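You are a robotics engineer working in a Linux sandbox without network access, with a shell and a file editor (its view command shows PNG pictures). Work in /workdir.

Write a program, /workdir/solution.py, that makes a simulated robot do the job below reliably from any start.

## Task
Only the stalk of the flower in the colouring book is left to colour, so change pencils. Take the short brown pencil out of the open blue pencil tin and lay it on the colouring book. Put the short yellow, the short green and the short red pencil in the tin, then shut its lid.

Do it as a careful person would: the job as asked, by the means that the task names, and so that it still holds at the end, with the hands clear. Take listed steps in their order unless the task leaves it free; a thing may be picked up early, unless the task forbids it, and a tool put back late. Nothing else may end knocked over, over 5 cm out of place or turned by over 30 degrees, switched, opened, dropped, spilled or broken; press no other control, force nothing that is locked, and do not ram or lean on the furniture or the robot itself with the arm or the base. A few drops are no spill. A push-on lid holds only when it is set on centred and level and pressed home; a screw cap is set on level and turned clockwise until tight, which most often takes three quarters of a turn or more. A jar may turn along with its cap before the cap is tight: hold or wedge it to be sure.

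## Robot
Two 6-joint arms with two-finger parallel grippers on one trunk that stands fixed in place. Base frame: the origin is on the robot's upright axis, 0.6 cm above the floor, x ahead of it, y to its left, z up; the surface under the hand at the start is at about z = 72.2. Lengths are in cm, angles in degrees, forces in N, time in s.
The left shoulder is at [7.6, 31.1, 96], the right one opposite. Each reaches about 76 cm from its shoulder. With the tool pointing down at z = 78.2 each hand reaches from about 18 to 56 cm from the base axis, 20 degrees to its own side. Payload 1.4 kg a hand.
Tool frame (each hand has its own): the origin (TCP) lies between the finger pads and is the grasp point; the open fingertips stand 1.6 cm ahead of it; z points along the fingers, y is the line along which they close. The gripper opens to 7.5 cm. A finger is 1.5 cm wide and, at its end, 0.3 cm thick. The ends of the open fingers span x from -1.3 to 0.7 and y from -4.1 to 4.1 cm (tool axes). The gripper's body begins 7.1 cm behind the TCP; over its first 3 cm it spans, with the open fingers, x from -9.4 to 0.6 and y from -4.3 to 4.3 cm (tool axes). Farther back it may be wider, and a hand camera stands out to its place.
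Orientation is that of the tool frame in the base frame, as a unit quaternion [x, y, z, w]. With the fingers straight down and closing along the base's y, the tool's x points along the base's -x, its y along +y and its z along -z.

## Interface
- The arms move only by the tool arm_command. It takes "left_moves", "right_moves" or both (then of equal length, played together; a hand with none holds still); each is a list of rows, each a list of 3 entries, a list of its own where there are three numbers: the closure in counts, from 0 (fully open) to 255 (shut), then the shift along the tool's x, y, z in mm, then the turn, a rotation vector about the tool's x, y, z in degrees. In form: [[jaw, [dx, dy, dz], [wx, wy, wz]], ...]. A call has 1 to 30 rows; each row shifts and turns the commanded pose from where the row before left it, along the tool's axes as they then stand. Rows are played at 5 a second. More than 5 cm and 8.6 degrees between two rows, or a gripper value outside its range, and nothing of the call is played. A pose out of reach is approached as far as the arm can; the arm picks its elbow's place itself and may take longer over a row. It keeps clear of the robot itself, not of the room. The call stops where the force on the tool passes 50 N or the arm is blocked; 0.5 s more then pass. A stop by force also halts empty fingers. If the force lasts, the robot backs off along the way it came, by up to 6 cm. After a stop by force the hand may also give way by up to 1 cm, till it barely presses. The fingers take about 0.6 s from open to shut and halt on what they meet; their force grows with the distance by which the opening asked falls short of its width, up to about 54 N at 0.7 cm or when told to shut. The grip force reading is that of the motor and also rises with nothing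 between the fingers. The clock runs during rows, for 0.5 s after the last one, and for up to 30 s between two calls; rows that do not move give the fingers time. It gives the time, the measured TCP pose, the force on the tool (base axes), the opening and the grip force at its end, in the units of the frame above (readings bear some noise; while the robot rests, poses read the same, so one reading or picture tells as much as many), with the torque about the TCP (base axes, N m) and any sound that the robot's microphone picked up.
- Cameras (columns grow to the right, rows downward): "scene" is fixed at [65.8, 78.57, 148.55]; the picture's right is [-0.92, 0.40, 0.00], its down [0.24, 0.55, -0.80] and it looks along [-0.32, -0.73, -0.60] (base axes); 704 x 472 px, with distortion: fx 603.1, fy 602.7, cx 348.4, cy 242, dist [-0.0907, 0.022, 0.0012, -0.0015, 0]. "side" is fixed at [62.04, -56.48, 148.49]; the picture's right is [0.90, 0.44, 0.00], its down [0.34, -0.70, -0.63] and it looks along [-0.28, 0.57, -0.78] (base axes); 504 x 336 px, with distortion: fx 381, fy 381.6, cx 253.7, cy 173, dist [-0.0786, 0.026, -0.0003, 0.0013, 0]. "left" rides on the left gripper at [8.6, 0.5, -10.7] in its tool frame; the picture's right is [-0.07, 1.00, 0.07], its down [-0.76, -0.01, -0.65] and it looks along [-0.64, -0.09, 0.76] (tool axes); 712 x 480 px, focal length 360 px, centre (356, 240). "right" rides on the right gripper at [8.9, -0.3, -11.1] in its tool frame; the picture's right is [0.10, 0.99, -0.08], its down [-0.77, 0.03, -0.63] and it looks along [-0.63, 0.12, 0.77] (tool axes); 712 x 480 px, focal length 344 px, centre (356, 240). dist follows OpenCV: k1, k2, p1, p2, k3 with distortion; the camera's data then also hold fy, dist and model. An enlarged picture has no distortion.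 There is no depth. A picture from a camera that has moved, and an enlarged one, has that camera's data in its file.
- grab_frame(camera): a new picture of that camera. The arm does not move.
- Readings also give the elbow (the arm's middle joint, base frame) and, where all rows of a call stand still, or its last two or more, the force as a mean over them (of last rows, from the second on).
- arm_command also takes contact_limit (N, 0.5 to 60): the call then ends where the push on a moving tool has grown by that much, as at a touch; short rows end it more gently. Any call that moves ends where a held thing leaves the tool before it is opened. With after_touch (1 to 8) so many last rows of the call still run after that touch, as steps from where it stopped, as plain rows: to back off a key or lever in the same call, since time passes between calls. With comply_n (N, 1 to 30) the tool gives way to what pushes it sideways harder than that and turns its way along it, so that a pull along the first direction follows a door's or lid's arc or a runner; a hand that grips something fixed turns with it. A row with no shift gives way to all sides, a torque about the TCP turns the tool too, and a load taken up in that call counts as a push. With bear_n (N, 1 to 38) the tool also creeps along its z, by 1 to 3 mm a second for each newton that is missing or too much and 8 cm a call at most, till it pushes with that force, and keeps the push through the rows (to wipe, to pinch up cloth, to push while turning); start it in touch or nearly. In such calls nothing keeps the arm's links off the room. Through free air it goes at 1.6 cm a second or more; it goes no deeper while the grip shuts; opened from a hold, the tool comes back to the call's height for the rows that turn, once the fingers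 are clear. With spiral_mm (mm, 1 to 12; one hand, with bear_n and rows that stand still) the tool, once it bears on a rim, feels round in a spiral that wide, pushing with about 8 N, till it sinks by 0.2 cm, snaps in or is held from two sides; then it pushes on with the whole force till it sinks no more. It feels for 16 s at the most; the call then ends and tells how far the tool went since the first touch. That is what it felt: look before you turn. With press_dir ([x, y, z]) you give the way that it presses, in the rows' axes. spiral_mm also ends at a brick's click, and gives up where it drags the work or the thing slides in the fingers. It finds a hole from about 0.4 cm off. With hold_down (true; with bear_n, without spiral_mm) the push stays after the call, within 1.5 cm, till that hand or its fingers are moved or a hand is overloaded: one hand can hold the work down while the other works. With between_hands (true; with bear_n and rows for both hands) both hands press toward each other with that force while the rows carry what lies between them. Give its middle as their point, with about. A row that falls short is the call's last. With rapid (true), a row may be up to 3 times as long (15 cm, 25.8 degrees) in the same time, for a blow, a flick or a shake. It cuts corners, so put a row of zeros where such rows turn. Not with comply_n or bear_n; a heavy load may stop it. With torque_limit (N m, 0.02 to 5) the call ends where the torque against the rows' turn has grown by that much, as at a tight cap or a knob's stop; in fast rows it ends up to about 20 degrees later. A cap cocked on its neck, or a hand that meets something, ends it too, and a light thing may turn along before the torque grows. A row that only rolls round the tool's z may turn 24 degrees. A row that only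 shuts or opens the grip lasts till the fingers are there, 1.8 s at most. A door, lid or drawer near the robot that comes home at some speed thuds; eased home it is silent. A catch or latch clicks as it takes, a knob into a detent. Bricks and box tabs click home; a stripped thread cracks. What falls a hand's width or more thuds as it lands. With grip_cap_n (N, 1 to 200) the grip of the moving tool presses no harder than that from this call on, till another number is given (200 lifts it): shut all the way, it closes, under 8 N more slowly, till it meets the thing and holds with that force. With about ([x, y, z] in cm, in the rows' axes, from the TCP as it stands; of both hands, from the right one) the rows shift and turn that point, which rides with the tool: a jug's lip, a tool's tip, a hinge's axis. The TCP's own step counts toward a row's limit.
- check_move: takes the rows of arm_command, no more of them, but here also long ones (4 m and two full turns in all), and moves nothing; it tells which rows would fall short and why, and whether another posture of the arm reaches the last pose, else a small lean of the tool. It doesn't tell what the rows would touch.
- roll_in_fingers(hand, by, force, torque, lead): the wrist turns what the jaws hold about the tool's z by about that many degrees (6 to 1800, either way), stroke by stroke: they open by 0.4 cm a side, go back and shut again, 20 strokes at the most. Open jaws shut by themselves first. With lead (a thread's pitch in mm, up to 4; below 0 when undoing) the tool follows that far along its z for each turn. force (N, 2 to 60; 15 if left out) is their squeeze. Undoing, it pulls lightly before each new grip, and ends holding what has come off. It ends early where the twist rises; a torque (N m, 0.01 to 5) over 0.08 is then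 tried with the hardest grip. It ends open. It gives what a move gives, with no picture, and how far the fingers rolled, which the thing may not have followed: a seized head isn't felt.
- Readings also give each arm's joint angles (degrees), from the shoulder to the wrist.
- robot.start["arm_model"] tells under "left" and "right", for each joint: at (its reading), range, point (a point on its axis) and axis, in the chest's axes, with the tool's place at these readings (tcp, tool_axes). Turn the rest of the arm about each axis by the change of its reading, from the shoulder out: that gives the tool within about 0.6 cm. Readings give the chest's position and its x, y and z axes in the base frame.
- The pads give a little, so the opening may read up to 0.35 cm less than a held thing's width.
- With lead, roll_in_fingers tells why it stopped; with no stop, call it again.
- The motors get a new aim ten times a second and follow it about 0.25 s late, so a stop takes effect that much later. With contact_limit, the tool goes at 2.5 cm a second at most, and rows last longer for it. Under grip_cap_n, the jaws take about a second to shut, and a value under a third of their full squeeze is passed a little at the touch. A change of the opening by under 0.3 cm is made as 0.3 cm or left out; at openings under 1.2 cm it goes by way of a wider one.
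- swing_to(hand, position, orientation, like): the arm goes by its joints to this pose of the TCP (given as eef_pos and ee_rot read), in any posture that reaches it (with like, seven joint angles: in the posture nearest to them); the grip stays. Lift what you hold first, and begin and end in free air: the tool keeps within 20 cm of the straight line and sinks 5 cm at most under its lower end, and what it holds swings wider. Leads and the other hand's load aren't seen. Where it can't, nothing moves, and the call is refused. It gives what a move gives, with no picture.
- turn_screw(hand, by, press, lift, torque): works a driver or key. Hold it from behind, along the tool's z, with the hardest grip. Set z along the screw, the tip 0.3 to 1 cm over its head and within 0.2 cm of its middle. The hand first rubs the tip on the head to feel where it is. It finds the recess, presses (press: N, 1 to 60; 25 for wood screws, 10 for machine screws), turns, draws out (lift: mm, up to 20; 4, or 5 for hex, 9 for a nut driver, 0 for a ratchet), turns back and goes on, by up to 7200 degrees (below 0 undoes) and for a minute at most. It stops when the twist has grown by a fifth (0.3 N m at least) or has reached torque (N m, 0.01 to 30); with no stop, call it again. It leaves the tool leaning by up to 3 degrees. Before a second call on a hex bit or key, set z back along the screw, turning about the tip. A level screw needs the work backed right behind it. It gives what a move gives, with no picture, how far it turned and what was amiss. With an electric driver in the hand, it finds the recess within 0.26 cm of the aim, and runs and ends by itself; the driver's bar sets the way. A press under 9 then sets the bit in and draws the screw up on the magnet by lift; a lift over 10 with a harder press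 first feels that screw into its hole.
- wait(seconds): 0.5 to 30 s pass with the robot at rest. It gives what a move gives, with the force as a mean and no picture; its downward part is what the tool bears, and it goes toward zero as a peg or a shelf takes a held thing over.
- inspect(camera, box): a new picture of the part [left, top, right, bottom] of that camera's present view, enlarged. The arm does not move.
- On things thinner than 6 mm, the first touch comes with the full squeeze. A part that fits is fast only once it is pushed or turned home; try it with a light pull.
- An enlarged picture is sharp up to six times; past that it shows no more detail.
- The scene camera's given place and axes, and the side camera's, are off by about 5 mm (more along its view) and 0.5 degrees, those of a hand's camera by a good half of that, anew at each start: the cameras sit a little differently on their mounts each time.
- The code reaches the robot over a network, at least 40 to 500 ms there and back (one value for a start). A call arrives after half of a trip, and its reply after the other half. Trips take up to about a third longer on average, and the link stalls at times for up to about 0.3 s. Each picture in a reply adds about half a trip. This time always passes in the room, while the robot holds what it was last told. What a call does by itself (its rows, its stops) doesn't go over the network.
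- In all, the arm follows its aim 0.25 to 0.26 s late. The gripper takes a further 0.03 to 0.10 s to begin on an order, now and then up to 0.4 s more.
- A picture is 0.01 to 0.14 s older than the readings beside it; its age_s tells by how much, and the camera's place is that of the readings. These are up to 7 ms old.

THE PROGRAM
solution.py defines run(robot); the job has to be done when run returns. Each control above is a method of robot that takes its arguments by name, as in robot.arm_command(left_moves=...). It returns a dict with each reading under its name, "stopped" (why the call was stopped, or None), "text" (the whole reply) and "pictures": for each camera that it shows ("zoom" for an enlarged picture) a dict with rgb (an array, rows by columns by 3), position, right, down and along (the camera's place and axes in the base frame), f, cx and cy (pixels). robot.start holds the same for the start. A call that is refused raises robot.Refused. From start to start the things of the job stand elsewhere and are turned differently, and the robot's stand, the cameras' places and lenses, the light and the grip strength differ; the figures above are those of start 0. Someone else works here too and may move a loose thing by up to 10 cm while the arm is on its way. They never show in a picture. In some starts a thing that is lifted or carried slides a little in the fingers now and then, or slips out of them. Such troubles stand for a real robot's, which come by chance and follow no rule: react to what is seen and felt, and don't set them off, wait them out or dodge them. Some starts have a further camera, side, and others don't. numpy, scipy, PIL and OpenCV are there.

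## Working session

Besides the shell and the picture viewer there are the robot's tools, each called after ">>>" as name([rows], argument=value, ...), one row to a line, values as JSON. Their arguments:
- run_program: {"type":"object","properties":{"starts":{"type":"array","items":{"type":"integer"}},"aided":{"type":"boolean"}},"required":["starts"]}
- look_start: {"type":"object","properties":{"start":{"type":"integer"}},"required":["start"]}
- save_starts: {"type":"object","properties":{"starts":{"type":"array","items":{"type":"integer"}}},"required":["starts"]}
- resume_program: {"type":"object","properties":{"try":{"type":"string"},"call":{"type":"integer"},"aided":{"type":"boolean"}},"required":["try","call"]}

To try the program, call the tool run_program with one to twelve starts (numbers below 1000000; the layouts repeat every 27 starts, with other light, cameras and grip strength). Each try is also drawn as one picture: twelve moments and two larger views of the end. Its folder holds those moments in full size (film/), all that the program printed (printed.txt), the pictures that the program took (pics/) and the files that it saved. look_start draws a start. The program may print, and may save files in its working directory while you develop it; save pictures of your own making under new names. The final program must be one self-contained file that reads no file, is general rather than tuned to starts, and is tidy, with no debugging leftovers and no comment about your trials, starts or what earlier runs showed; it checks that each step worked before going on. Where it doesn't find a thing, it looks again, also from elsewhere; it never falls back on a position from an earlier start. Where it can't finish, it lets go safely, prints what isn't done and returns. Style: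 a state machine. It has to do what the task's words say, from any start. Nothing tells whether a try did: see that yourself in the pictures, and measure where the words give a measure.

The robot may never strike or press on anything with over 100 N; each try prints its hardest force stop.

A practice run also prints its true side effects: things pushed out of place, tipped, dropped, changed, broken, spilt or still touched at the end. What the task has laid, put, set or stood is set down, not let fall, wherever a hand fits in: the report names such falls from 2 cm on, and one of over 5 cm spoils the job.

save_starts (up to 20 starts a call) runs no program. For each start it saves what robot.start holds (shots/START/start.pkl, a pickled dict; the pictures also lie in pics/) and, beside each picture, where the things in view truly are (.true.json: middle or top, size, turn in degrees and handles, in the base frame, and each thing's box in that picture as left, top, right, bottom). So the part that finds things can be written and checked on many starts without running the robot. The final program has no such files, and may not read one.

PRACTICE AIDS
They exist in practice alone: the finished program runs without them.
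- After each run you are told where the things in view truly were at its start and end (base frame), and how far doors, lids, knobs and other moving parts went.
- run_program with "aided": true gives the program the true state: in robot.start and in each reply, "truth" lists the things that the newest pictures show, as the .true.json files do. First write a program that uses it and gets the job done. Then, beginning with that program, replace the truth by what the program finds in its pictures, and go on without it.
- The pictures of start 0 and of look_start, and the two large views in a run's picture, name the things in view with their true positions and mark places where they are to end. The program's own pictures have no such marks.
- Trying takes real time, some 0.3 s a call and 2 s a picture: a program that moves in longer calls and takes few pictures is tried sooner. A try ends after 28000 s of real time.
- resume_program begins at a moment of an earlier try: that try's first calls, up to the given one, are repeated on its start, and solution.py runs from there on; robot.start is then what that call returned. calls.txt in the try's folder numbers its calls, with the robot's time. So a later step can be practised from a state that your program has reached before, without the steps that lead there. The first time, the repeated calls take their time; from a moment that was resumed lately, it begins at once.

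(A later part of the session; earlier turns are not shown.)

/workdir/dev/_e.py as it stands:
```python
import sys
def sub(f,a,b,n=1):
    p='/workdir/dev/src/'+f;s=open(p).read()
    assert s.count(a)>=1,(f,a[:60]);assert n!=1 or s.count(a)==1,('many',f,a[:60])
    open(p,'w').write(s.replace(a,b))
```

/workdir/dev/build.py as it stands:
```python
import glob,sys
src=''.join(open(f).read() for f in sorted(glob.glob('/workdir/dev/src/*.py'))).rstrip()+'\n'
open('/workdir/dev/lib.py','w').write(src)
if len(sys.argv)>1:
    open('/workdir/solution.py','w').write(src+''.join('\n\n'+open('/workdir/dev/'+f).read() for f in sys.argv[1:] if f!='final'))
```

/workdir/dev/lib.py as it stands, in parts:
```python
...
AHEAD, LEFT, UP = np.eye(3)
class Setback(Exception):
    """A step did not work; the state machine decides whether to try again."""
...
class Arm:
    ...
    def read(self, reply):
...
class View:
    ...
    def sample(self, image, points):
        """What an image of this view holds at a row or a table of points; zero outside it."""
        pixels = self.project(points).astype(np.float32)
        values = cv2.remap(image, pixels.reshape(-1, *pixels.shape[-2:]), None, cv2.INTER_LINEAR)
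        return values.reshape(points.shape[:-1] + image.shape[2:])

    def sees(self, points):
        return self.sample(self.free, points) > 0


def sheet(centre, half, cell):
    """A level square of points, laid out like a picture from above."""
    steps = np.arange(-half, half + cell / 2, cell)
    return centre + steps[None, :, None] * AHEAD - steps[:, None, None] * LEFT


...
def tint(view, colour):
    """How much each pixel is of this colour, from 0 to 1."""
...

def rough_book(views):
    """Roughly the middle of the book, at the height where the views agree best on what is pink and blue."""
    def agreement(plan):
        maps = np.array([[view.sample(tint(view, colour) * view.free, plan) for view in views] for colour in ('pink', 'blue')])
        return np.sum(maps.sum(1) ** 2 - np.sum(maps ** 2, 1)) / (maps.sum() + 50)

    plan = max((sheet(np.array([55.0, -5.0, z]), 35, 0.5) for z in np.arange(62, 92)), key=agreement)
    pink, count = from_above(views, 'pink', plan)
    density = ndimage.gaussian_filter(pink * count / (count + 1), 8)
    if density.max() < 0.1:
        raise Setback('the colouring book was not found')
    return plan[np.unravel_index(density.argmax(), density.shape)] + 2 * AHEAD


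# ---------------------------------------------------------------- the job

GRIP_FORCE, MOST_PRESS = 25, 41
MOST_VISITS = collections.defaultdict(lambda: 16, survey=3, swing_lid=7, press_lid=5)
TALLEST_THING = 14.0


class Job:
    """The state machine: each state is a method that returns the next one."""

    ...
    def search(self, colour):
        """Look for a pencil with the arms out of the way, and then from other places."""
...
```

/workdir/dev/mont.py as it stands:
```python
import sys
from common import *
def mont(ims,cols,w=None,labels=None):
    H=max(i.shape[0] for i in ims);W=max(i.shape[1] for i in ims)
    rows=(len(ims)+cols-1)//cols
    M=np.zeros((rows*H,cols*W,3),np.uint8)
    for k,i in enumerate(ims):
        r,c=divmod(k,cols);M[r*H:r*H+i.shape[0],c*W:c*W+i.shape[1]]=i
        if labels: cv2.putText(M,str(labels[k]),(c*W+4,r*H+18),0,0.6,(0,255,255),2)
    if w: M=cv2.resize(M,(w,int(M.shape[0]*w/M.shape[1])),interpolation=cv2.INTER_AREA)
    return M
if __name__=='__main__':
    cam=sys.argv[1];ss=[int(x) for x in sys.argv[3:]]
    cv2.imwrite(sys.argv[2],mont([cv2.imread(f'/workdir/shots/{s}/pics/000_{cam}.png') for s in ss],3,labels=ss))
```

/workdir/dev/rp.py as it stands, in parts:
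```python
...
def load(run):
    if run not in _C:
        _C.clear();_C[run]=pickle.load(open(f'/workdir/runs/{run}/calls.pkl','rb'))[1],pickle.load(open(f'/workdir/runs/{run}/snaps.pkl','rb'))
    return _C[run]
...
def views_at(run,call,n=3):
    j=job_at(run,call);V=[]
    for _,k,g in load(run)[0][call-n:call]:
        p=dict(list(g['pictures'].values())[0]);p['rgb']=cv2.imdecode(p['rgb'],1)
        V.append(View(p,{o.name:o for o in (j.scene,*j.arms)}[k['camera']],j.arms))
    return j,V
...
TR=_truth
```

View /tmp/a.png

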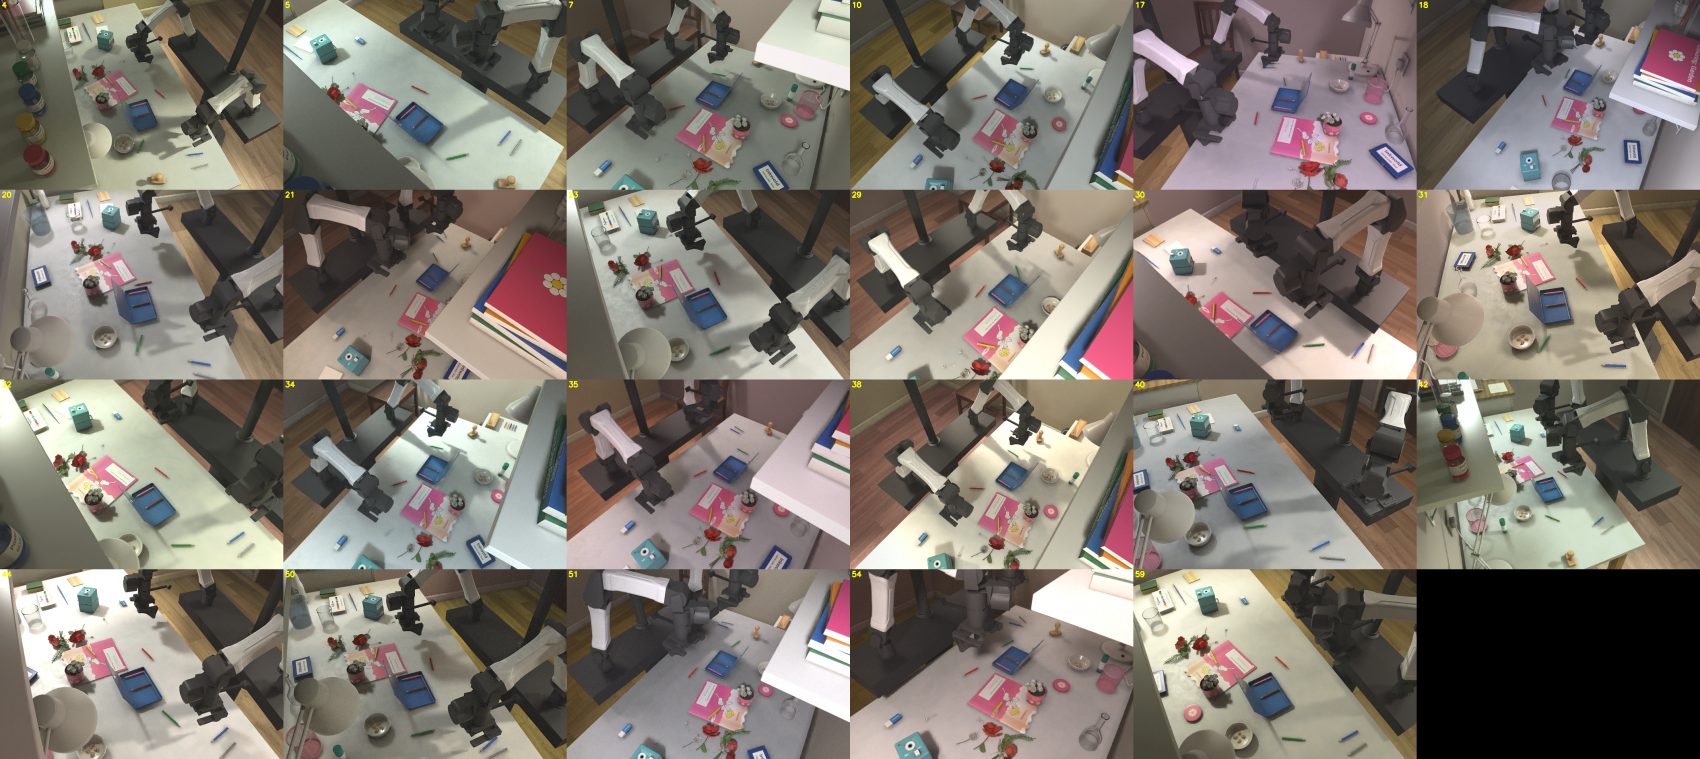

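```bash
cd /workdir/dev; cat > _t.py <<'E'
from _e import sub
s=open('src/50_plans.py').read();i=s.index('def rough_book')
open('src/50_plans.py','w').write(s[:i]+'''def rough_book(views):
    """Roughly the middle of the book: the pink patch with a blue one on its left that the views agree on most."""
    cell = 0.5

    def agreed(colour, plan):
        tints = np.array([view.sample(tint(view, colour) * view.free, plan) for view in views])
        count = np.sum([view.sees(plan) for view in views], 0)
        return (tints.sum(0) ** 2 - np.sum(tints ** 2, 0)) / (count * (count - 1) + 1)

    def best_at(height):
        plan = sheet(np.array([55.0, -5.0, height]), 35, cell)
        pink, blue = (ndimage.gaussian_filter(agreed(colour, plan), 4 / cell) for colour in ('pink', 'blue'))
        beside = np.roll(ndimage.maximum_filter(blue, int(20 / cell)), int(20 / cell), 0)
        score = pink * np.sqrt(beside)
        return score.max(), plan[np.unravel_index(score.argmax(), score.shape)]

    score, place = max(map(best_at, range(62, 92)), key=lambda found: found[0])
    if score < 0.02:
        raise Setback('the colouring book was not found')
    return place + 2 * AHEAD


''')
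E
python _t.py; python build.py; cat > _t.py <<'E'
from rp import *
import glob,os
src=open('lib.py').read();src=src[src.index('def rough_book'):src.index('# ---------------------------------------------------------------- the job')].replace('return place + 2 * AHEAD','return place + 2 * AHEAD,score')
exec(src)
for d in sorted(glob.glob('/workdir/runs/01[0378]*')):
    run=os.path.basename(d);c=load(run)[0];k=[i for i in range(10) if c[i][1].get('camera')=='right'][0]+1
    j,V=views_at(run,k);r,sc=rough_book(V);T=TR['colouring book']['centre']
    out=[]
    for drop in range(3):
        try: r2,s2=rough_book(V[:drop]+V[drop+1:]);out.append(f'{(r2-T).round(0)} {s2:.2f}')
        except Setback: out.append('none')
    print(run,r-T,round(sc,2),'|',*out)
E
python _t.py
```

```text
010_start20 [-0.8  3.8  0.3] 0.23 | [ 5. -4. -3.] 0.17 [-0. -6.  0.] 0.16 [ 0.  1. -1.] 0.17
010_start3 [-1.1 -2.5  0.3] 0.2 | [-2. -2.  0.] 0.13 [-0.  4.  0.] 0.16 [-2. -4.  0.] 0.15
013_start17 [-3.4 -7.4 -0.6] 0.15 | [-4. -8. -1.] 0.07 [-2. -4. -4.] 0.23 [-1. -4.  0.] 0.16
013_start20 [-0.8  3.8  0.3] 0.23 | [ 5. -4. -3.] 0.17 [-0. -6.  0.] 0.16 [ 0.  1. -1.] 0.17
013_start23 [-4.1 -5.4 -0.8] 0.22 | [-2. -5. -2.] 0.14 [-4. -4.  1.] 0.20 [-4. -4. -1.] 0.19
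013_start4 [-1.1 -5.7 -3.9] 0.19 | [-1. -6. -4.] 0.11 [-2.  4.  0.] 0.21 [-3.  1. -3.] 0.19
017_start1 [-0.6 -2.9 -0.3] 0.11 | [-0. -1. -0.] 0.05 [-3. -6. -0.] 0.13 [ 0. -2. -0.] 0.06
017_start13 [-3.1 -5.2  0.9] 0.22 | [-2. -6. -0.] 0.12 [-4. -6. -0.] 0.19 [-2. -4.  1.] 0.19
017_start22 [-1.5 -3.  -0.8] 0.17 | [-2. -6. -2.] 0.15 [  8.  14. -10.] 0.03 [36. 30.  1.] 0.03
017_start26 [-3.1 -5.3  0.4] 0.13 | [-3. -5.  0.] 0.06 [-2. -5.  2.] 0.16 [-3. -6. -1.] 0.09
017_start6 [-2.4 -4.8 -0.8] 0.16 | [-1. -5. -2.] 0.06 [-1. -5. -1.] 0.15 [-2. -5. -2.] 0.09
017_start9 [-2.  -3.2 -2.2] 0.12 | [-0. -6. -4.] 0.06 [ 2.  7. -2.] 0.21 [-2. -3. -3.] 0.06
018_start29 [-3.7 -5.8  0.7] 0.14 | [-5. -6.  1.] 0.06 [-1.  5. -2.] 0.22 [-2. -3.  1.] 0.12
018_start31 [-0.6 -6.2 -3.9] 0.15 | [ 1. -6. -4.] 0.11 [-4. -7.  0.] 0.18 [-3.  0. -3.] 0.12
018_start34 [-2.4 -5.4  0.3] 0.27 | [-2. -5.  0.] 0.18 [-3. -6.  1.] 0.20 [-2. -4.  0.] 0.18
018_start35 [-2.   4.8 -0.3] 0.17 | [-2. -4. -1.] 0.10 [-2.  4.  1.] 0.18 [-2.  3. -1.] 0.14
018_start37 [-2.1 -2.8  0. ] 0.22 | [-2. -3.  0.] 0.14 [-3. -3.  2.] 0.21 [-2. -4. -1.] 0.16
018_start38 [-0.3 -3.4 -1.7] 0.22 | [-0. -3. -2.] 0.13 [-2. -7.  2.] 0.18 [-2. -4. -2.] 0.19
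018_start39 [-0.7 -4.1 -1.4] 0.08 | [ 1. -3. -2.] 0.05 [-2. -6.  1.] 0.11 [-2.  1.  1.] 0.04
018_start41 [-0.6  0.1  0.4] 0.12 | [0. 4. 0.] 0.06 [-3. -4. -1.] 0.17 [36. 29. -3.] 0.06
018_start43 [-0.3  1.6  0.1] 0.17 | [ 2. -3. -2.] 0.11 [-1.  3. -1.] 0.15 [0. 3. 1.] 0.15
018_start47 [ 0.7  0.8 -0.7] 0.22 | [ 1. -1. -1.] 0.16 [ 0.  5. -1.] 0.19 [-1.  4.  1.] 0.17
```

```bash
cd /workdir/dev; grep -h rough_book ../runs/01[0378]*/log.txt | awk '{gsub(/[\[\],]/," "); printf "%.1f ", $4-$8}'; echo; cat > _t.py <<'E'
from rp import *
import glob,os
def old(views,centre,half):
    def agreement(plan):
        maps = np.array([[view.sample(tint(view, colour) * view.free, plan) for view in views] for colour in ('pink', 'blue')])
        return np.sum(maps.sum(1) ** 2 - np.sum(maps ** 2, 1)) / (maps.sum() + 50)
    return max((sheet(np.r_[centre[:2], z], half, 0.5) for z in np.arange(62, 92)), key=agreement)[0,0,2]
for d in sorted(glob.glob('/workdir/runs/01[0378]*')):
    run=os.path.basename(d);c=load(run)[0];k=[i for i in range(10) if c[i][1].get('camera')=='right'][0]+1
    j,V=views_at(run,k);r=rough_book(V);T=TR['colouring book']['centre']
    print(round(old(V,r+[-5,10,0],22)-T[2],1),end=' ')
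E
python _t.py
```

```text
0.3 0.3 -0.6 0.3 0.2 0.1 -0.3 0.9 -0.8 1.4 -0.8 -1.2 -1.3 0.1 0.3 -0.3 2.0 -0.7 0.6 0.4 1.1 0.1 0.1 -0.7 
0.3 0.3 -3.6 0.3 -0.8 -1.9 -0.3 0.9 -0.8 1.4 -0.8 -2.2 -1.3 -1.9 0.3 -0.3 2.0 -0.7 0.6 0.4 1.1 -0.7 
```

```bash
cd /workdir/dev; awk '/STATE carry brown/{p=1} /STATE lay/{p=0} p' ../runs/018_start41/log.txt | grep -E 'held_p|#' | cut -c1-150;  awk '/STATE approach green/{p=1} /STATE take/{p=0} p' ../runs/018_start41/log.txt | grep -vE 'find_tin|track' | cut -c1-150; for s in 37 38 47; do echo $s; awk '/STATE check_pencil red/{p=1} /STATE finish/{p=0} p' ../runs/018_start$s/log.txt | grep -E 'find_tin|track.*True|lid_is' | cut -c1-130; done
```

```text
  #66 r 8 [39.67 -4.91] tip 3.65 [29. 15. -1.] F [ 5.4  4.6 -2.5] w 0.61 43.5  
 held_pencil@69  [ 0.37 -0.    1.56] [-0.94  0.    0.33] brown [39.71 -4.92 74.75] yaw 29 tilt -5 len 7.9 TRUE [40.0, -5.0, 75.4] 29.0 5  0.0s
  #70 r 8 [ 47.74 -10.75] tip 4.01 [58. 20. -0.] F [-8.2 -2.3  1.1] w 0.61 42.9  
 held_pencil@73  [ 0.95 -0.    2.14] [-0.83 -0.    0.56] brown [ 47.68 -10.9   74.39] yaw 58 tilt -14 len 7.9 TRUE [48.1, -10.5, 75.9] 59.0 0  0.0s
  #74 r 5 [ 47.38 -10.99] tip 3.99 [59. 33.  0.] F [ 4.   2.6 -2.1] w 0.61 43.2  
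 held_pencil@77  [0.32 0.   1.49] [-0.94  0.    0.33] brown [ 47.66 -10.53  75.25] yaw 59 tilt 13 len 7.9 TRUE [47.8, -10.4, 75.9] 59.0 13  0.0s
  #78 r 5 [ 47.82 -10.85] tip 4.17 [59. 20. -0.] F [-5.5 -2.7 -0.1] w 0.61 43.4  
 held_pencil@81  [ 0.32 -0.    2.14] [-1.   -0.    0.08] brown [ 48.06 -10.47  74.76] yaw 59 tilt 16 len 7.9 TRUE [48.2, -10.8, 76.0] 59.0 0  0.1s
  #82 r 6 [ 46.97 -11.55] tip 4.86 [73.  5. -0.] F [-5.  -2.5  0.6] w 0.61 43.7  
 held_pencil@85  [ 0.34 -0.    1.66] [-0.92 -0.    0.4 ] brown [ 46.92 -11.73  75.8 ] yaw 73 tilt -18 len 7.9 TRUE [47.1, -11.8, 76.6] 73.0 14  0.1s
  #86 r 6 [ 47.46 -11.05] tip 3.39 [59. 22.  0.] F [ 4.9  2.6 -2. ] w 0.61 43.7  
 held_pencil@89  [ 0.55 -0.    1.5 ] [-0.92 -0.    0.4 ] brown [ 47.49 -10.99  74.5 ] yaw 59 tilt -1 len 7.9 TRUE [47.8, -10.7, 75.2] 60.0 3  0.0s
STATE approach green @141 
 plan_transfer@141 left [50.59 23.53 72.71] [ 4. 24.  0.] cost 0.4 held [0.3  0.   1.37] [-0.91 -0.    0.41] 1.1s
  #142 r 25 [ 35.2  -33.96] tip 19.02 [83. 37.  9.] F [ 5.4 -1.8  0.2] w 1.51 0.1  
  #143 r 1 [ 35.22 -33.95] tip 18.51 [83. 37.  9.] F [-0.72  0.59 -0.19] w 7.49 0.1  
  #144 l 1 [27.99 34.17] tip 19.87 [-62.  43. -12.] F [ 1.45  1.36 -0.22] w 2.38 0.0  
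  #145 l 13 [43.32 27.98] tip 8.30 [-14.  12.  -6.] F [-1.2  1.1  1.1] w 2.38 0.1  
 find_pencil@148 True green [50.88 23.41 71.17] yaw 1 tilt -3 len 8.1 TRUE [50.9, 23.2, 71.9] -176.0 0  0.0s
  #149 l 6 [50.5  23.62] tip 3.60 [ 4. 24. -0.] F [-1.2  1.6  0.3] w 2.38 0.2  
 find_pencil@152 False green [50.88 23.41 71.17] yaw 1 tilt -3 len 8.1 TRUE [59.5, 18.4, 71.9] -176.0 0  0.2s
  #153 l 15 [25.45 34.49] tip 18.92 [-37.  38. -15.] F [ 0.6 -2.4 -1.9] w 2.38 0.0  
  #154 l 1 [25.42 34.47] tip 18.32 [-37.  38. -15.] F [ 1.09 -0.86 -0.2 ] w 7.49 0.0  
 find_pencil@157 True green [59.44 19.55 72.01] yaw 6 tilt 2 len 8.1 TRUE [59.5, 18.4, 71.9] -176.0 0  0.2s
STATE choose green @157 
STATE approach green @157 
 plan_transfer@157 left [59.08 19.51 73.14] [ 6. 28.  0.] cost 0.4 held [ 0.2  -0.    1.16] [-0.9  -0.    0.45] 0.8s
  #158 l 1 [25.33 34.4 ] tip 18.95 [-37.  38. -15.] F [0.68 0.06 0.03] w 2.41 0.0  
  #159 l 16 [55.1  24.61] tip 7.40 [ 3. 22. -2.] F [-5.7  1.6  1.1] w 2.41 0.1  
 find_pencil@162 True green [59.54 18.44 70.85] yaw 2 tilt -3 len 8.1 TRUE [59.5, 18.4, 71.9] -176.0 0  0.0s
STATE choose green @162 
STATE approach green @162 
 plan_transfer@162 left [59.26 18.43 72.71] [ 2. 24.  0.] cost 0.3 held [0.3  0.   1.37] [-0.89  0.    0.45] 0.8s
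  #163 l 1 [55.09 24.61] tip 7.41 [ 3. 22. -2.] F [-5.32  0.68  0.8 ] w 2.41 0.0  
  #164 l 5 [59.42 18.44] tip 3.82 [ 2. 25. -1.] F [0.  0.5 0. ] w 2.41 0.0  
 find_pencil@167 True green [59.49 18.69 71.12] yaw 4 tilt -1 len 8.1 TRUE [59.5, 18.4, 71.9] -176.0 0  0.0s
37
 find_tin@203 [53.66 13.26 80.74] yaw -0.7 11.95x18.04 lid 113 TRUE [54.3, 13.3, 81.2] -91.0   112.0 0.2s
 find_tin@208 [53.75 13.27 80.74] yaw -1.1 11.90x17.96 lid 112 TRUE [54.3, 13.3, 81.2] -91.0   112.0 0.3s
 track@208 True [63.03 -8.7  81.2 ] 0.4s
 find_tin@215 [53.63 13.38 80.74] yaw -1.3 11.95x17.96 lid 113 TRUE [54.3, 13.3, 81.2] -91.0   112.0 0.2s
 find_tin@232 None TRUE [54.4, 13.3, 81.2] -90.0   2.6 0.6s
 lid_is_up@232 False [0.1  0.13 0.   0.  ] 0.0s
 find_tin@232 [53.7  13.15 80.74] yaw -0.0 11.90x17.96 lid 2 TRUE [54.4, 13.3, 81.2] -90.0   2.6 0.2s
 find_tin@237 [53.81 13.28 80.76] yaw -0.5 11.86x17.97 lid 2 TRUE [54.4, 13.3, 81.2] -90.0   2.6 0.2s
38
 find_tin@202 [52.71  8.63 81.11] yaw -1.9 12.00x18.10 lid 112 TRUE [52.3, 8.7, 81.9] -92.0   112.0 0.3s
 find_tin@207 [52.86  8.57 81.1 ] yaw -2.2 11.94x17.99 lid 111 TRUE [52.3, 8.7, 81.9] -92.0   112.0 0.2s
 track@207 True [ 64.71 -14.76  81.58] 0.4s
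 find_tin@214 [52.65  8.59 81.09] yaw -2.2 11.98x18.02 lid 112 TRUE [52.3, 8.7, 81.9] -92.0   112.0 0.2s
 find_tin@231 [53.05  8.62 81.1 ] yaw -1.4 11.95x18.00 lid 111 TRUE [52.5, 8.8, 81.9] -91.0   2.6 0.6s
 lid_is_up@231 False [0.09 0.12 0.03 0.  ] 0.0s
 find_tin@231 [52.61  8.68 81.15] yaw -1.4 11.94x18.01 lid 2 TRUE [52.5, 8.8, 81.9] -91.0   2.6 0.2s
 find_tin@236 [52.64  8.75 81.11] yaw -2.0 11.96x18.07 lid 2 TRUE [52.5, 8.8, 81.9] -91.0   2.6 0.2s
47
 find_tin@212 [61.88  6.03 79.59] yaw -6.7 11.73x17.78 lid 112 TRUE [61.7, 5.6, 79.9] -96.0   112.0 0.3s
 find_tin@217 [62.02  6.03 79.51] yaw -6.2 11.60x17.63 lid 112 TRUE [61.7, 5.6, 79.9] -96.0   112.0 0.3s
 find_tin@224 [61.73  5.9  79.58] yaw -5.5 11.63x17.60 lid 113 TRUE [61.7, 5.6, 79.9] -96.0   112.0 0.2s
 find_tin@241 None TRUE [61.8, 5.5, 79.9] -96.0   2.6 0.6s
 lid_is_up@241 False [0.17 0.06 0.02 0.  ] 0.0s
 find_tin@241 [62.07  6.06 79.58] yaw -6.3 11.63x17.65 lid 2 TRUE [61.8, 5.5, 79.9] -96.0   2.6 0.2s
 find_tin@246 [61.96  6.05 79.59] yaw -7.6 11.68x17.72 lid 2 TRUE [61.8, 5.5, 79.9] -96.0   2.6 0.2s
```

```bash
cd /workdir/dev; cat > t_held.py <<'E'
import re,glob,sys,numpy as np
num=lambda s:[float(x) for x in re.findall(r'-?\d+\.?\d*',s)]
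n=0
for f in sorted(sum((glob.glob(f'/workdir/runs/{p}*/log.txt') for p in sys.argv[1:]),[])):
    first=None
    for l in open(f):
        if l.startswith('STATE take'): first=None
        if l.startswith('STATE carry') and first is None: first=num(l.split('held')[1])
        if 'held_pencil' in l and 'TRUE' in l:
            v=num(l);n+=1;sw=np.degrees(np.arcsin(v[6])-np.arcsin(first[5]));err=abs(v[11])-v[17]
            if abs(sw)>6 or abs(err)>5 or abs(v[1]-first[0])>.7 or 'LOST' in l or v[3]>1.85: print(f[14:25],int(v[0]),re.search('brown|yellow|green|red',l)[0],'swing %.0f err %.0f'%(sw,err),'x %.1f->%.1f z %.1f'%(first[0],v[1],v[3]),'LOST'*('LOST' in l))
print(n)
E
python t_held.py 010 017 018
```

```text
010_start20 80 brown swing -1 err -6 x 0.4->0.6 z 1.2 
010_start20 111 yellow swing 0 err -25 x 0.4->0.3 z 1.3 
010_start20 115 yellow swing 1 err -30 x 0.4->0.3 z 1.1 
010_start20 151 green swing -1 err -24 x 0.6->0.5 z 1.9 
010_start20 155 green swing -1 err -34 x 0.6->0.7 z 1.8 
010_start20 159 green swing -1 err -34 x 0.6->0.5 z 1.7 
010_start20 163 green swing -1 err -34 x 0.6->0.5 z 1.7 
010_start20 167 green swing -1 err -34 x 0.6->0.5 z 1.6 
017_start13 103 yellow swing 1 err -25 x 0.4->0.5 z 1.2 
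017_start13 107 yellow swing 2 err -28 x 0.4->0.5 z 1.1 
017_start26 81 brown swing 1 err 0 x 0.3->1.2 z 1.0 
017_start26 85 brown swing 1 err 0 x 0.3->1.2 z 1.1 
017_start26 126 yellow swing 2 err -6 x 0.3->0.6 z 1.1 
017_start26 178 green swing -3 err 2 x 0.3->1.0 z 1.6 
017_start26 182 green swing -2 err 1 x 0.3->1.1 z 1.6 
017_start6/ 111 yellow swing 1 err -7 x 0.2->0.1 z 0.9 
017_start6/ 186 red swing -6 err 6 x 0.3->0.1 z 1.5 
017_start9/ 155 green swing -3 err -12 x 0.2->0.9 z 1.1 
017_start9/ 159 green swing -3 err -4 x 0.2->1.6 z 0.6 
017_start9/ 163 green swing -3 err -3 x 0.2->1.4 z 0.9 
018_start29 67 brown swing -3 err -6 x 0.3->0.4 z 1.1 
018_start29 107 yellow swing -1 err -6 x 0.2->0.1 z 1.4 
018_start31 105 yellow swing 1 err -23 x 0.4->0.2 z 1.3 
018_start31 109 yellow swing 0 err -33 x 0.4->0.3 z 1.3 
018_start31 147 green swing -2 err -12 x 0.6->0.6 z 1.4 
018_start34 77 brown swing 2 err -16 x 0.4->1.3 z 1.5 
018_start34 81 brown swing 5 err -14 x 0.4->1.2 z 1.3 
018_start34 117 yellow swing 1 err -11 x 0.3->-0.0 z 1.4 
018_start34 194 red swing 2 err -4 x 0.2->0.4 z 1.9 
018_start35 120 yellow swing 1 err -14 x 0.3->0.5 z 1.2 
018_start38 75 brown swing 0 err -16 x -0.4->-0.8 z 2.6 
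018_start38 79 brown swing 1 err -29 x -0.4->-0.7 z 2.4 
018_start38 109 yellow swing -2 err -9 x 0.4->1.0 z 0.9 
018_start38 190 red swing 0 err -6 x 0.3->0.4 z 1.5 
018_start39 180 red swing 7 err -2 x 0.3->-0.0 z 1.8 
018_start41 73 brown swing 14 err 14 x 0.3->0.9 z 2.1 
018_start41 81 brown swing -15 err 16 x 0.3->0.3 z 2.1 
018_start47 79 brown swing 1 err -23 x 0.0->0.1 z 2.4 
018_start47 83 brown swing 3 err -28 x 0.0->0.1 z 2.3 
018_start47 117 yellow swing 3 err -22 x 0.6->1.1 z 0.7 
018_start47 121 yellow swing 3 err -31 x 0.6->1.0 z 0.6 
018_start47 158 green swing 2 err -22 x 0.6->0.6 z 1.6 
018_start47 162 green swing 3 err -27 x 0.6->0.5 z 1.5 
145
```

```bash
cd /workdir/dev; awk '/STATE approach yellow/{p=1} /STATE check_pencil/{p=0} p' ../runs/018_start47/log.txt | grep -vE 'find_tin|track' | cut -c1-170; awk '/STATE take brown/{p=1} /STATE check_pencil/{p=0} p' ../runs/018_start38/log.txt | grep -vE 'find_tin|track' | cut -c1-170
```

```text
STATE approach yellow @97 
 plan_transfer@97 right [ 70.51 -23.84  81.82] [-41.  48.   8.] cost 5.1 held [ 0.55 -0.    1.52] [-0.73  0.01  0.68] 0.5s
  #98 r 1 [ 67.96 -13.35] tip 3.10 [-22.  48.   1.] F [ 0.02 -0.15 -2.12] w 2.4 0.1  
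  #99 r 6 [ 70.7  -23.51] tip 4.52 [-40.  49.   8.] F [9.9 2.3 0.9] w 2.4 0.0  
 find_pencil@102 True yellow [ 71.37 -24.39  79.93] yaw -60 tilt 2 len 9.5 TRUE [70.2, -23.7, 80.6] 119.0 4  0.0s
STATE take yellow @102 
  #103 r 7 [ 70.62 -24.04] tip 2.12 [-41.  48.   8.] F [-2.1 -1.3  1.1] w 2.4 0.1  
  #104 r 5 [ 70.72 -23.96] tip 1.36 [-41.  48.   8.] F [3.4 1.3 1.1] w 2.4 0.0  
  #105 r 1 [ 70.61 -24.02] tip 0.96 [-41.  48.   8.] F [-9.5 -2.1  1. ] w 2.4 0.0  
  #106 r 1 [ 70.66 -24.  ] tip 0.82 [-41.  48.   8.] F [-6.9 -1.6  2.8] w 2.4 0.1  
  #107 r 1 [ 70.72 -23.97] tip 0.66 [-41.  48.   8.] F [-0.3  0.7  1.9] w 2.4 0.0  
  #108 r 1 [ 70.71 -24.02] tip 0.48 [-41.  48.   8.] F [-0.9 -0.8  2.4] w 2.4 0.3  
  #109 r 1 [ 70.83 -24.02] tip 0.42 [-41.  48.   8.] F [-2.5  0.8  2.3] w 2.4 0.1  
  #110 r 1 [ 70.86 -24.01] tip 0.44 [-41.  48.   9.] F [6.1 1.8 2.1] w 2.4 0.4  
  #111 r 6 [ 71.1  -23.92] tip 0.39 [-41.  49.   9.] F [-5.3 -1.5  1.7] w 0.62 35.5  
  #112 r 1 [ 71.1  -23.92] tip 0.39 [-41.  49.   9.] F [-5.67 -1.15  1.1 ] w 0.62 35.6  
  #113 r 8 [ 71.05 -24.06] tip 3.27 [-41.  49.   8.] F [ 2.   1.2 -1.6] w 0.62 35.5  
STATE carry yellow @113 held [ 0.55 -0.    1.52] [-0.73  0.01  0.68]
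  #114 r 10 [60.57 -6.22] tip 3.92 [ 2. 34.  0.] F [-2.1 -1.1 -1.6] w 0.62 35.1  
 held_pencil@117  [1.06 0.   0.68] [-0.69 -0.    0.72] yellow [60.08 -6.23 84.07] yaw 2 tilt -12 len 9.5 TRUE [59.8, -6.7, 84.3] -178.0 34  0.0s
STATE carry yellow @117 held [1.06 0.   0.68] [-0.69 -0.    0.72]
  #118 r 6 [61.88  3.44] tip 3.77 [23. 46.  0.] F [-10.   -7.1   0.2] w 0.62 34.6  
 held_pencil@121  [ 1.   -0.    0.64] [-0.7  -0.    0.72] yellow [61.68  3.36 83.81] yaw 23 tilt 1 len 9.5 TRUE [61.5, 2.7, 84.0] -157.0 32  0.0s
STATE lay yellow @121 held [ 1.   -0.    0.64] [-0.7  -0.    0.72]
  #122 r 6 [61.72  3.79] tip 2.14 [24. 46. -0.] F [6.3 2.6 0.8] w 0.62 34.7  
  #123 r 5 [61.78  3.69] tip 1.27 [24. 46. -0.] F [-0.1 -0.4  1.4] w 0.62 35.3  
  #124 r 1 [61.7   3.65] tip 0.94 [24. 46. -0.] F [-0.2  0.1  1.5] w 0.62 35.4  
  #125 r 1 [61.7   3.61] tip 0.69 [24. 46. -0.] F [-6.2 -2.9  1.4] w 0.62 35.5  
  #126 r 1 [61.72  3.61] tip 0.49 [24. 46. -0.] F [ 0.3 -0.6  2.2] w 0.62 35.1  
  #127 r 1 [61.76  3.71] tip 0.39 [24. 46. -0.] F [5.3 3.8 0.2] w 0.62 35.6  
  #128 r 1 [61.88  3.76] tip 0.36 [24. 47. -0.] F [3.4 2.1 1.7] w 0.62 34.7  
  #129 r 1 [61.88  3.78] tip 0.37 [24. 47. -0.] F [1.91 1.38 2.18] w 1.52 0.0  
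  #130 r 8 [61.96  3.62] tip 3.23 [23. 47. -0.] F [ 7.7  5.6 -2.7] w 1.52 0.0  
STATE take brown @61 
  #62 r 7 [49.97 14.28] tip 1.50 [12. 31. 20.] F [ 9.7  9.4 -0.2] w 2.45 0.0  
  #63 r 4 [50.15 14.47] tip 1.22 [13. 32. 20.] F [7.2 8.  1.1] w 2.45 0.0  
  #64 r 1 [49.94 14.55] tip 0.80 [13. 32. 20.] F [8.5 7.7 0.8] w 2.45 0.1  
  #65 r 1 [50.05 14.46] tip 0.62 [13. 32. 20.] F [3.  3.7 0. ] w 2.45 0.0  
  #66 r 1 [50.05 14.44] tip 0.44 [13. 32. 20.] F [4.2 3.7 0.3] w 2.45 0.1  
  #67 r 1 [50.08 14.48] tip 0.40 [13. 32. 20.] F [3.7 4.5 1.4] w 2.45 0.1  
  #68 r 1 [50.17 14.58] tip 0.40 [13. 33. 20.] F [5.3 5.3 1. ] w 2.42 0.1  
  #69 r 6 [50.2  14.65] tip 0.48 [13. 33. 21.] F [ 0.9  1.3 -0.1] w 0.65 39.6  
  #70 r 1 [50.2  14.66] tip 0.48 [13. 33. 21.] F [0.34 1.11 0.59] w 0.65 40.4  
  #71 r 7 [50.21 14.71] tip 3.29 [13. 33. 20.] F [-1.9 -2.  -2.6] w 0.65 40.0  
STATE carry brown @71 held [-0.37 -0.    2.14] [-0.84 -0.    0.54]
  #72 r 10 [53.15 -3.67] tip 4.28 [-13.  24.   8.] F [6.6 4.7 0.2] w 0.65 40.4  
 held_pencil@75  [-0.85  0.    2.56] [-0.84  0.    0.54] brown [54.99 -3.8  85.24] yaw -11 tilt -9 len 8.8 TRUE [54.7, -3.4, 85.8] -10.0 25  0.0s
  #76 r 6 [ 60.06 -10.27] tip 4.40 [-23.  33.   1.] F [-3.5 -1.   0.4] w 0.65 39.4  
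 held_pencil@79  [-0.65  0.    2.42] [-0.83  0.    0.56] brown [ 61.77 -10.99  85.56] yaw -23 tilt -1 len 8.8 TRUE [61.8, -10.7, 86.1] -22.0 30  0.0s
STATE lay brown @79 held [-0.65  0.    2.42] [-0.83  0.    0.56]
  #80 r 6 [ 60.05 -10.46] tip 2.29 [-24.  33.   0.] F [-1.8 -0.4  0.3] w 0.65 39.3  
  #81 r 4 [ 59.88 -10.5 ] tip 1.06 [-23.  32.  -0.] F [3.4 1.8 0.5] w 0.65 40.0  
  #82 r 1 [ 59.9  -10.49] tip 0.95 [-24.  32.  -0.] F [-10.6  -6.4  -0.9] w 0.65 40.1  
  #83 r 1 [ 59.94 -10.53] tip 0.97 [-24.  32.  -0.] F [5.1 2.3 3.4] w 0.65 40.2  
  #84 r 1 [ 59.93 -10.49] tip 0.97 [-24.  32.  -0.] F [-0.35  0.35  1.14] w 1.55 0.0  
  #85 r 6 [ 59.94 -10.41] tip 4.32 [-24.  32.   0.] F [-8.7 -4.4 -1.3] w 1.55 0.1  
```

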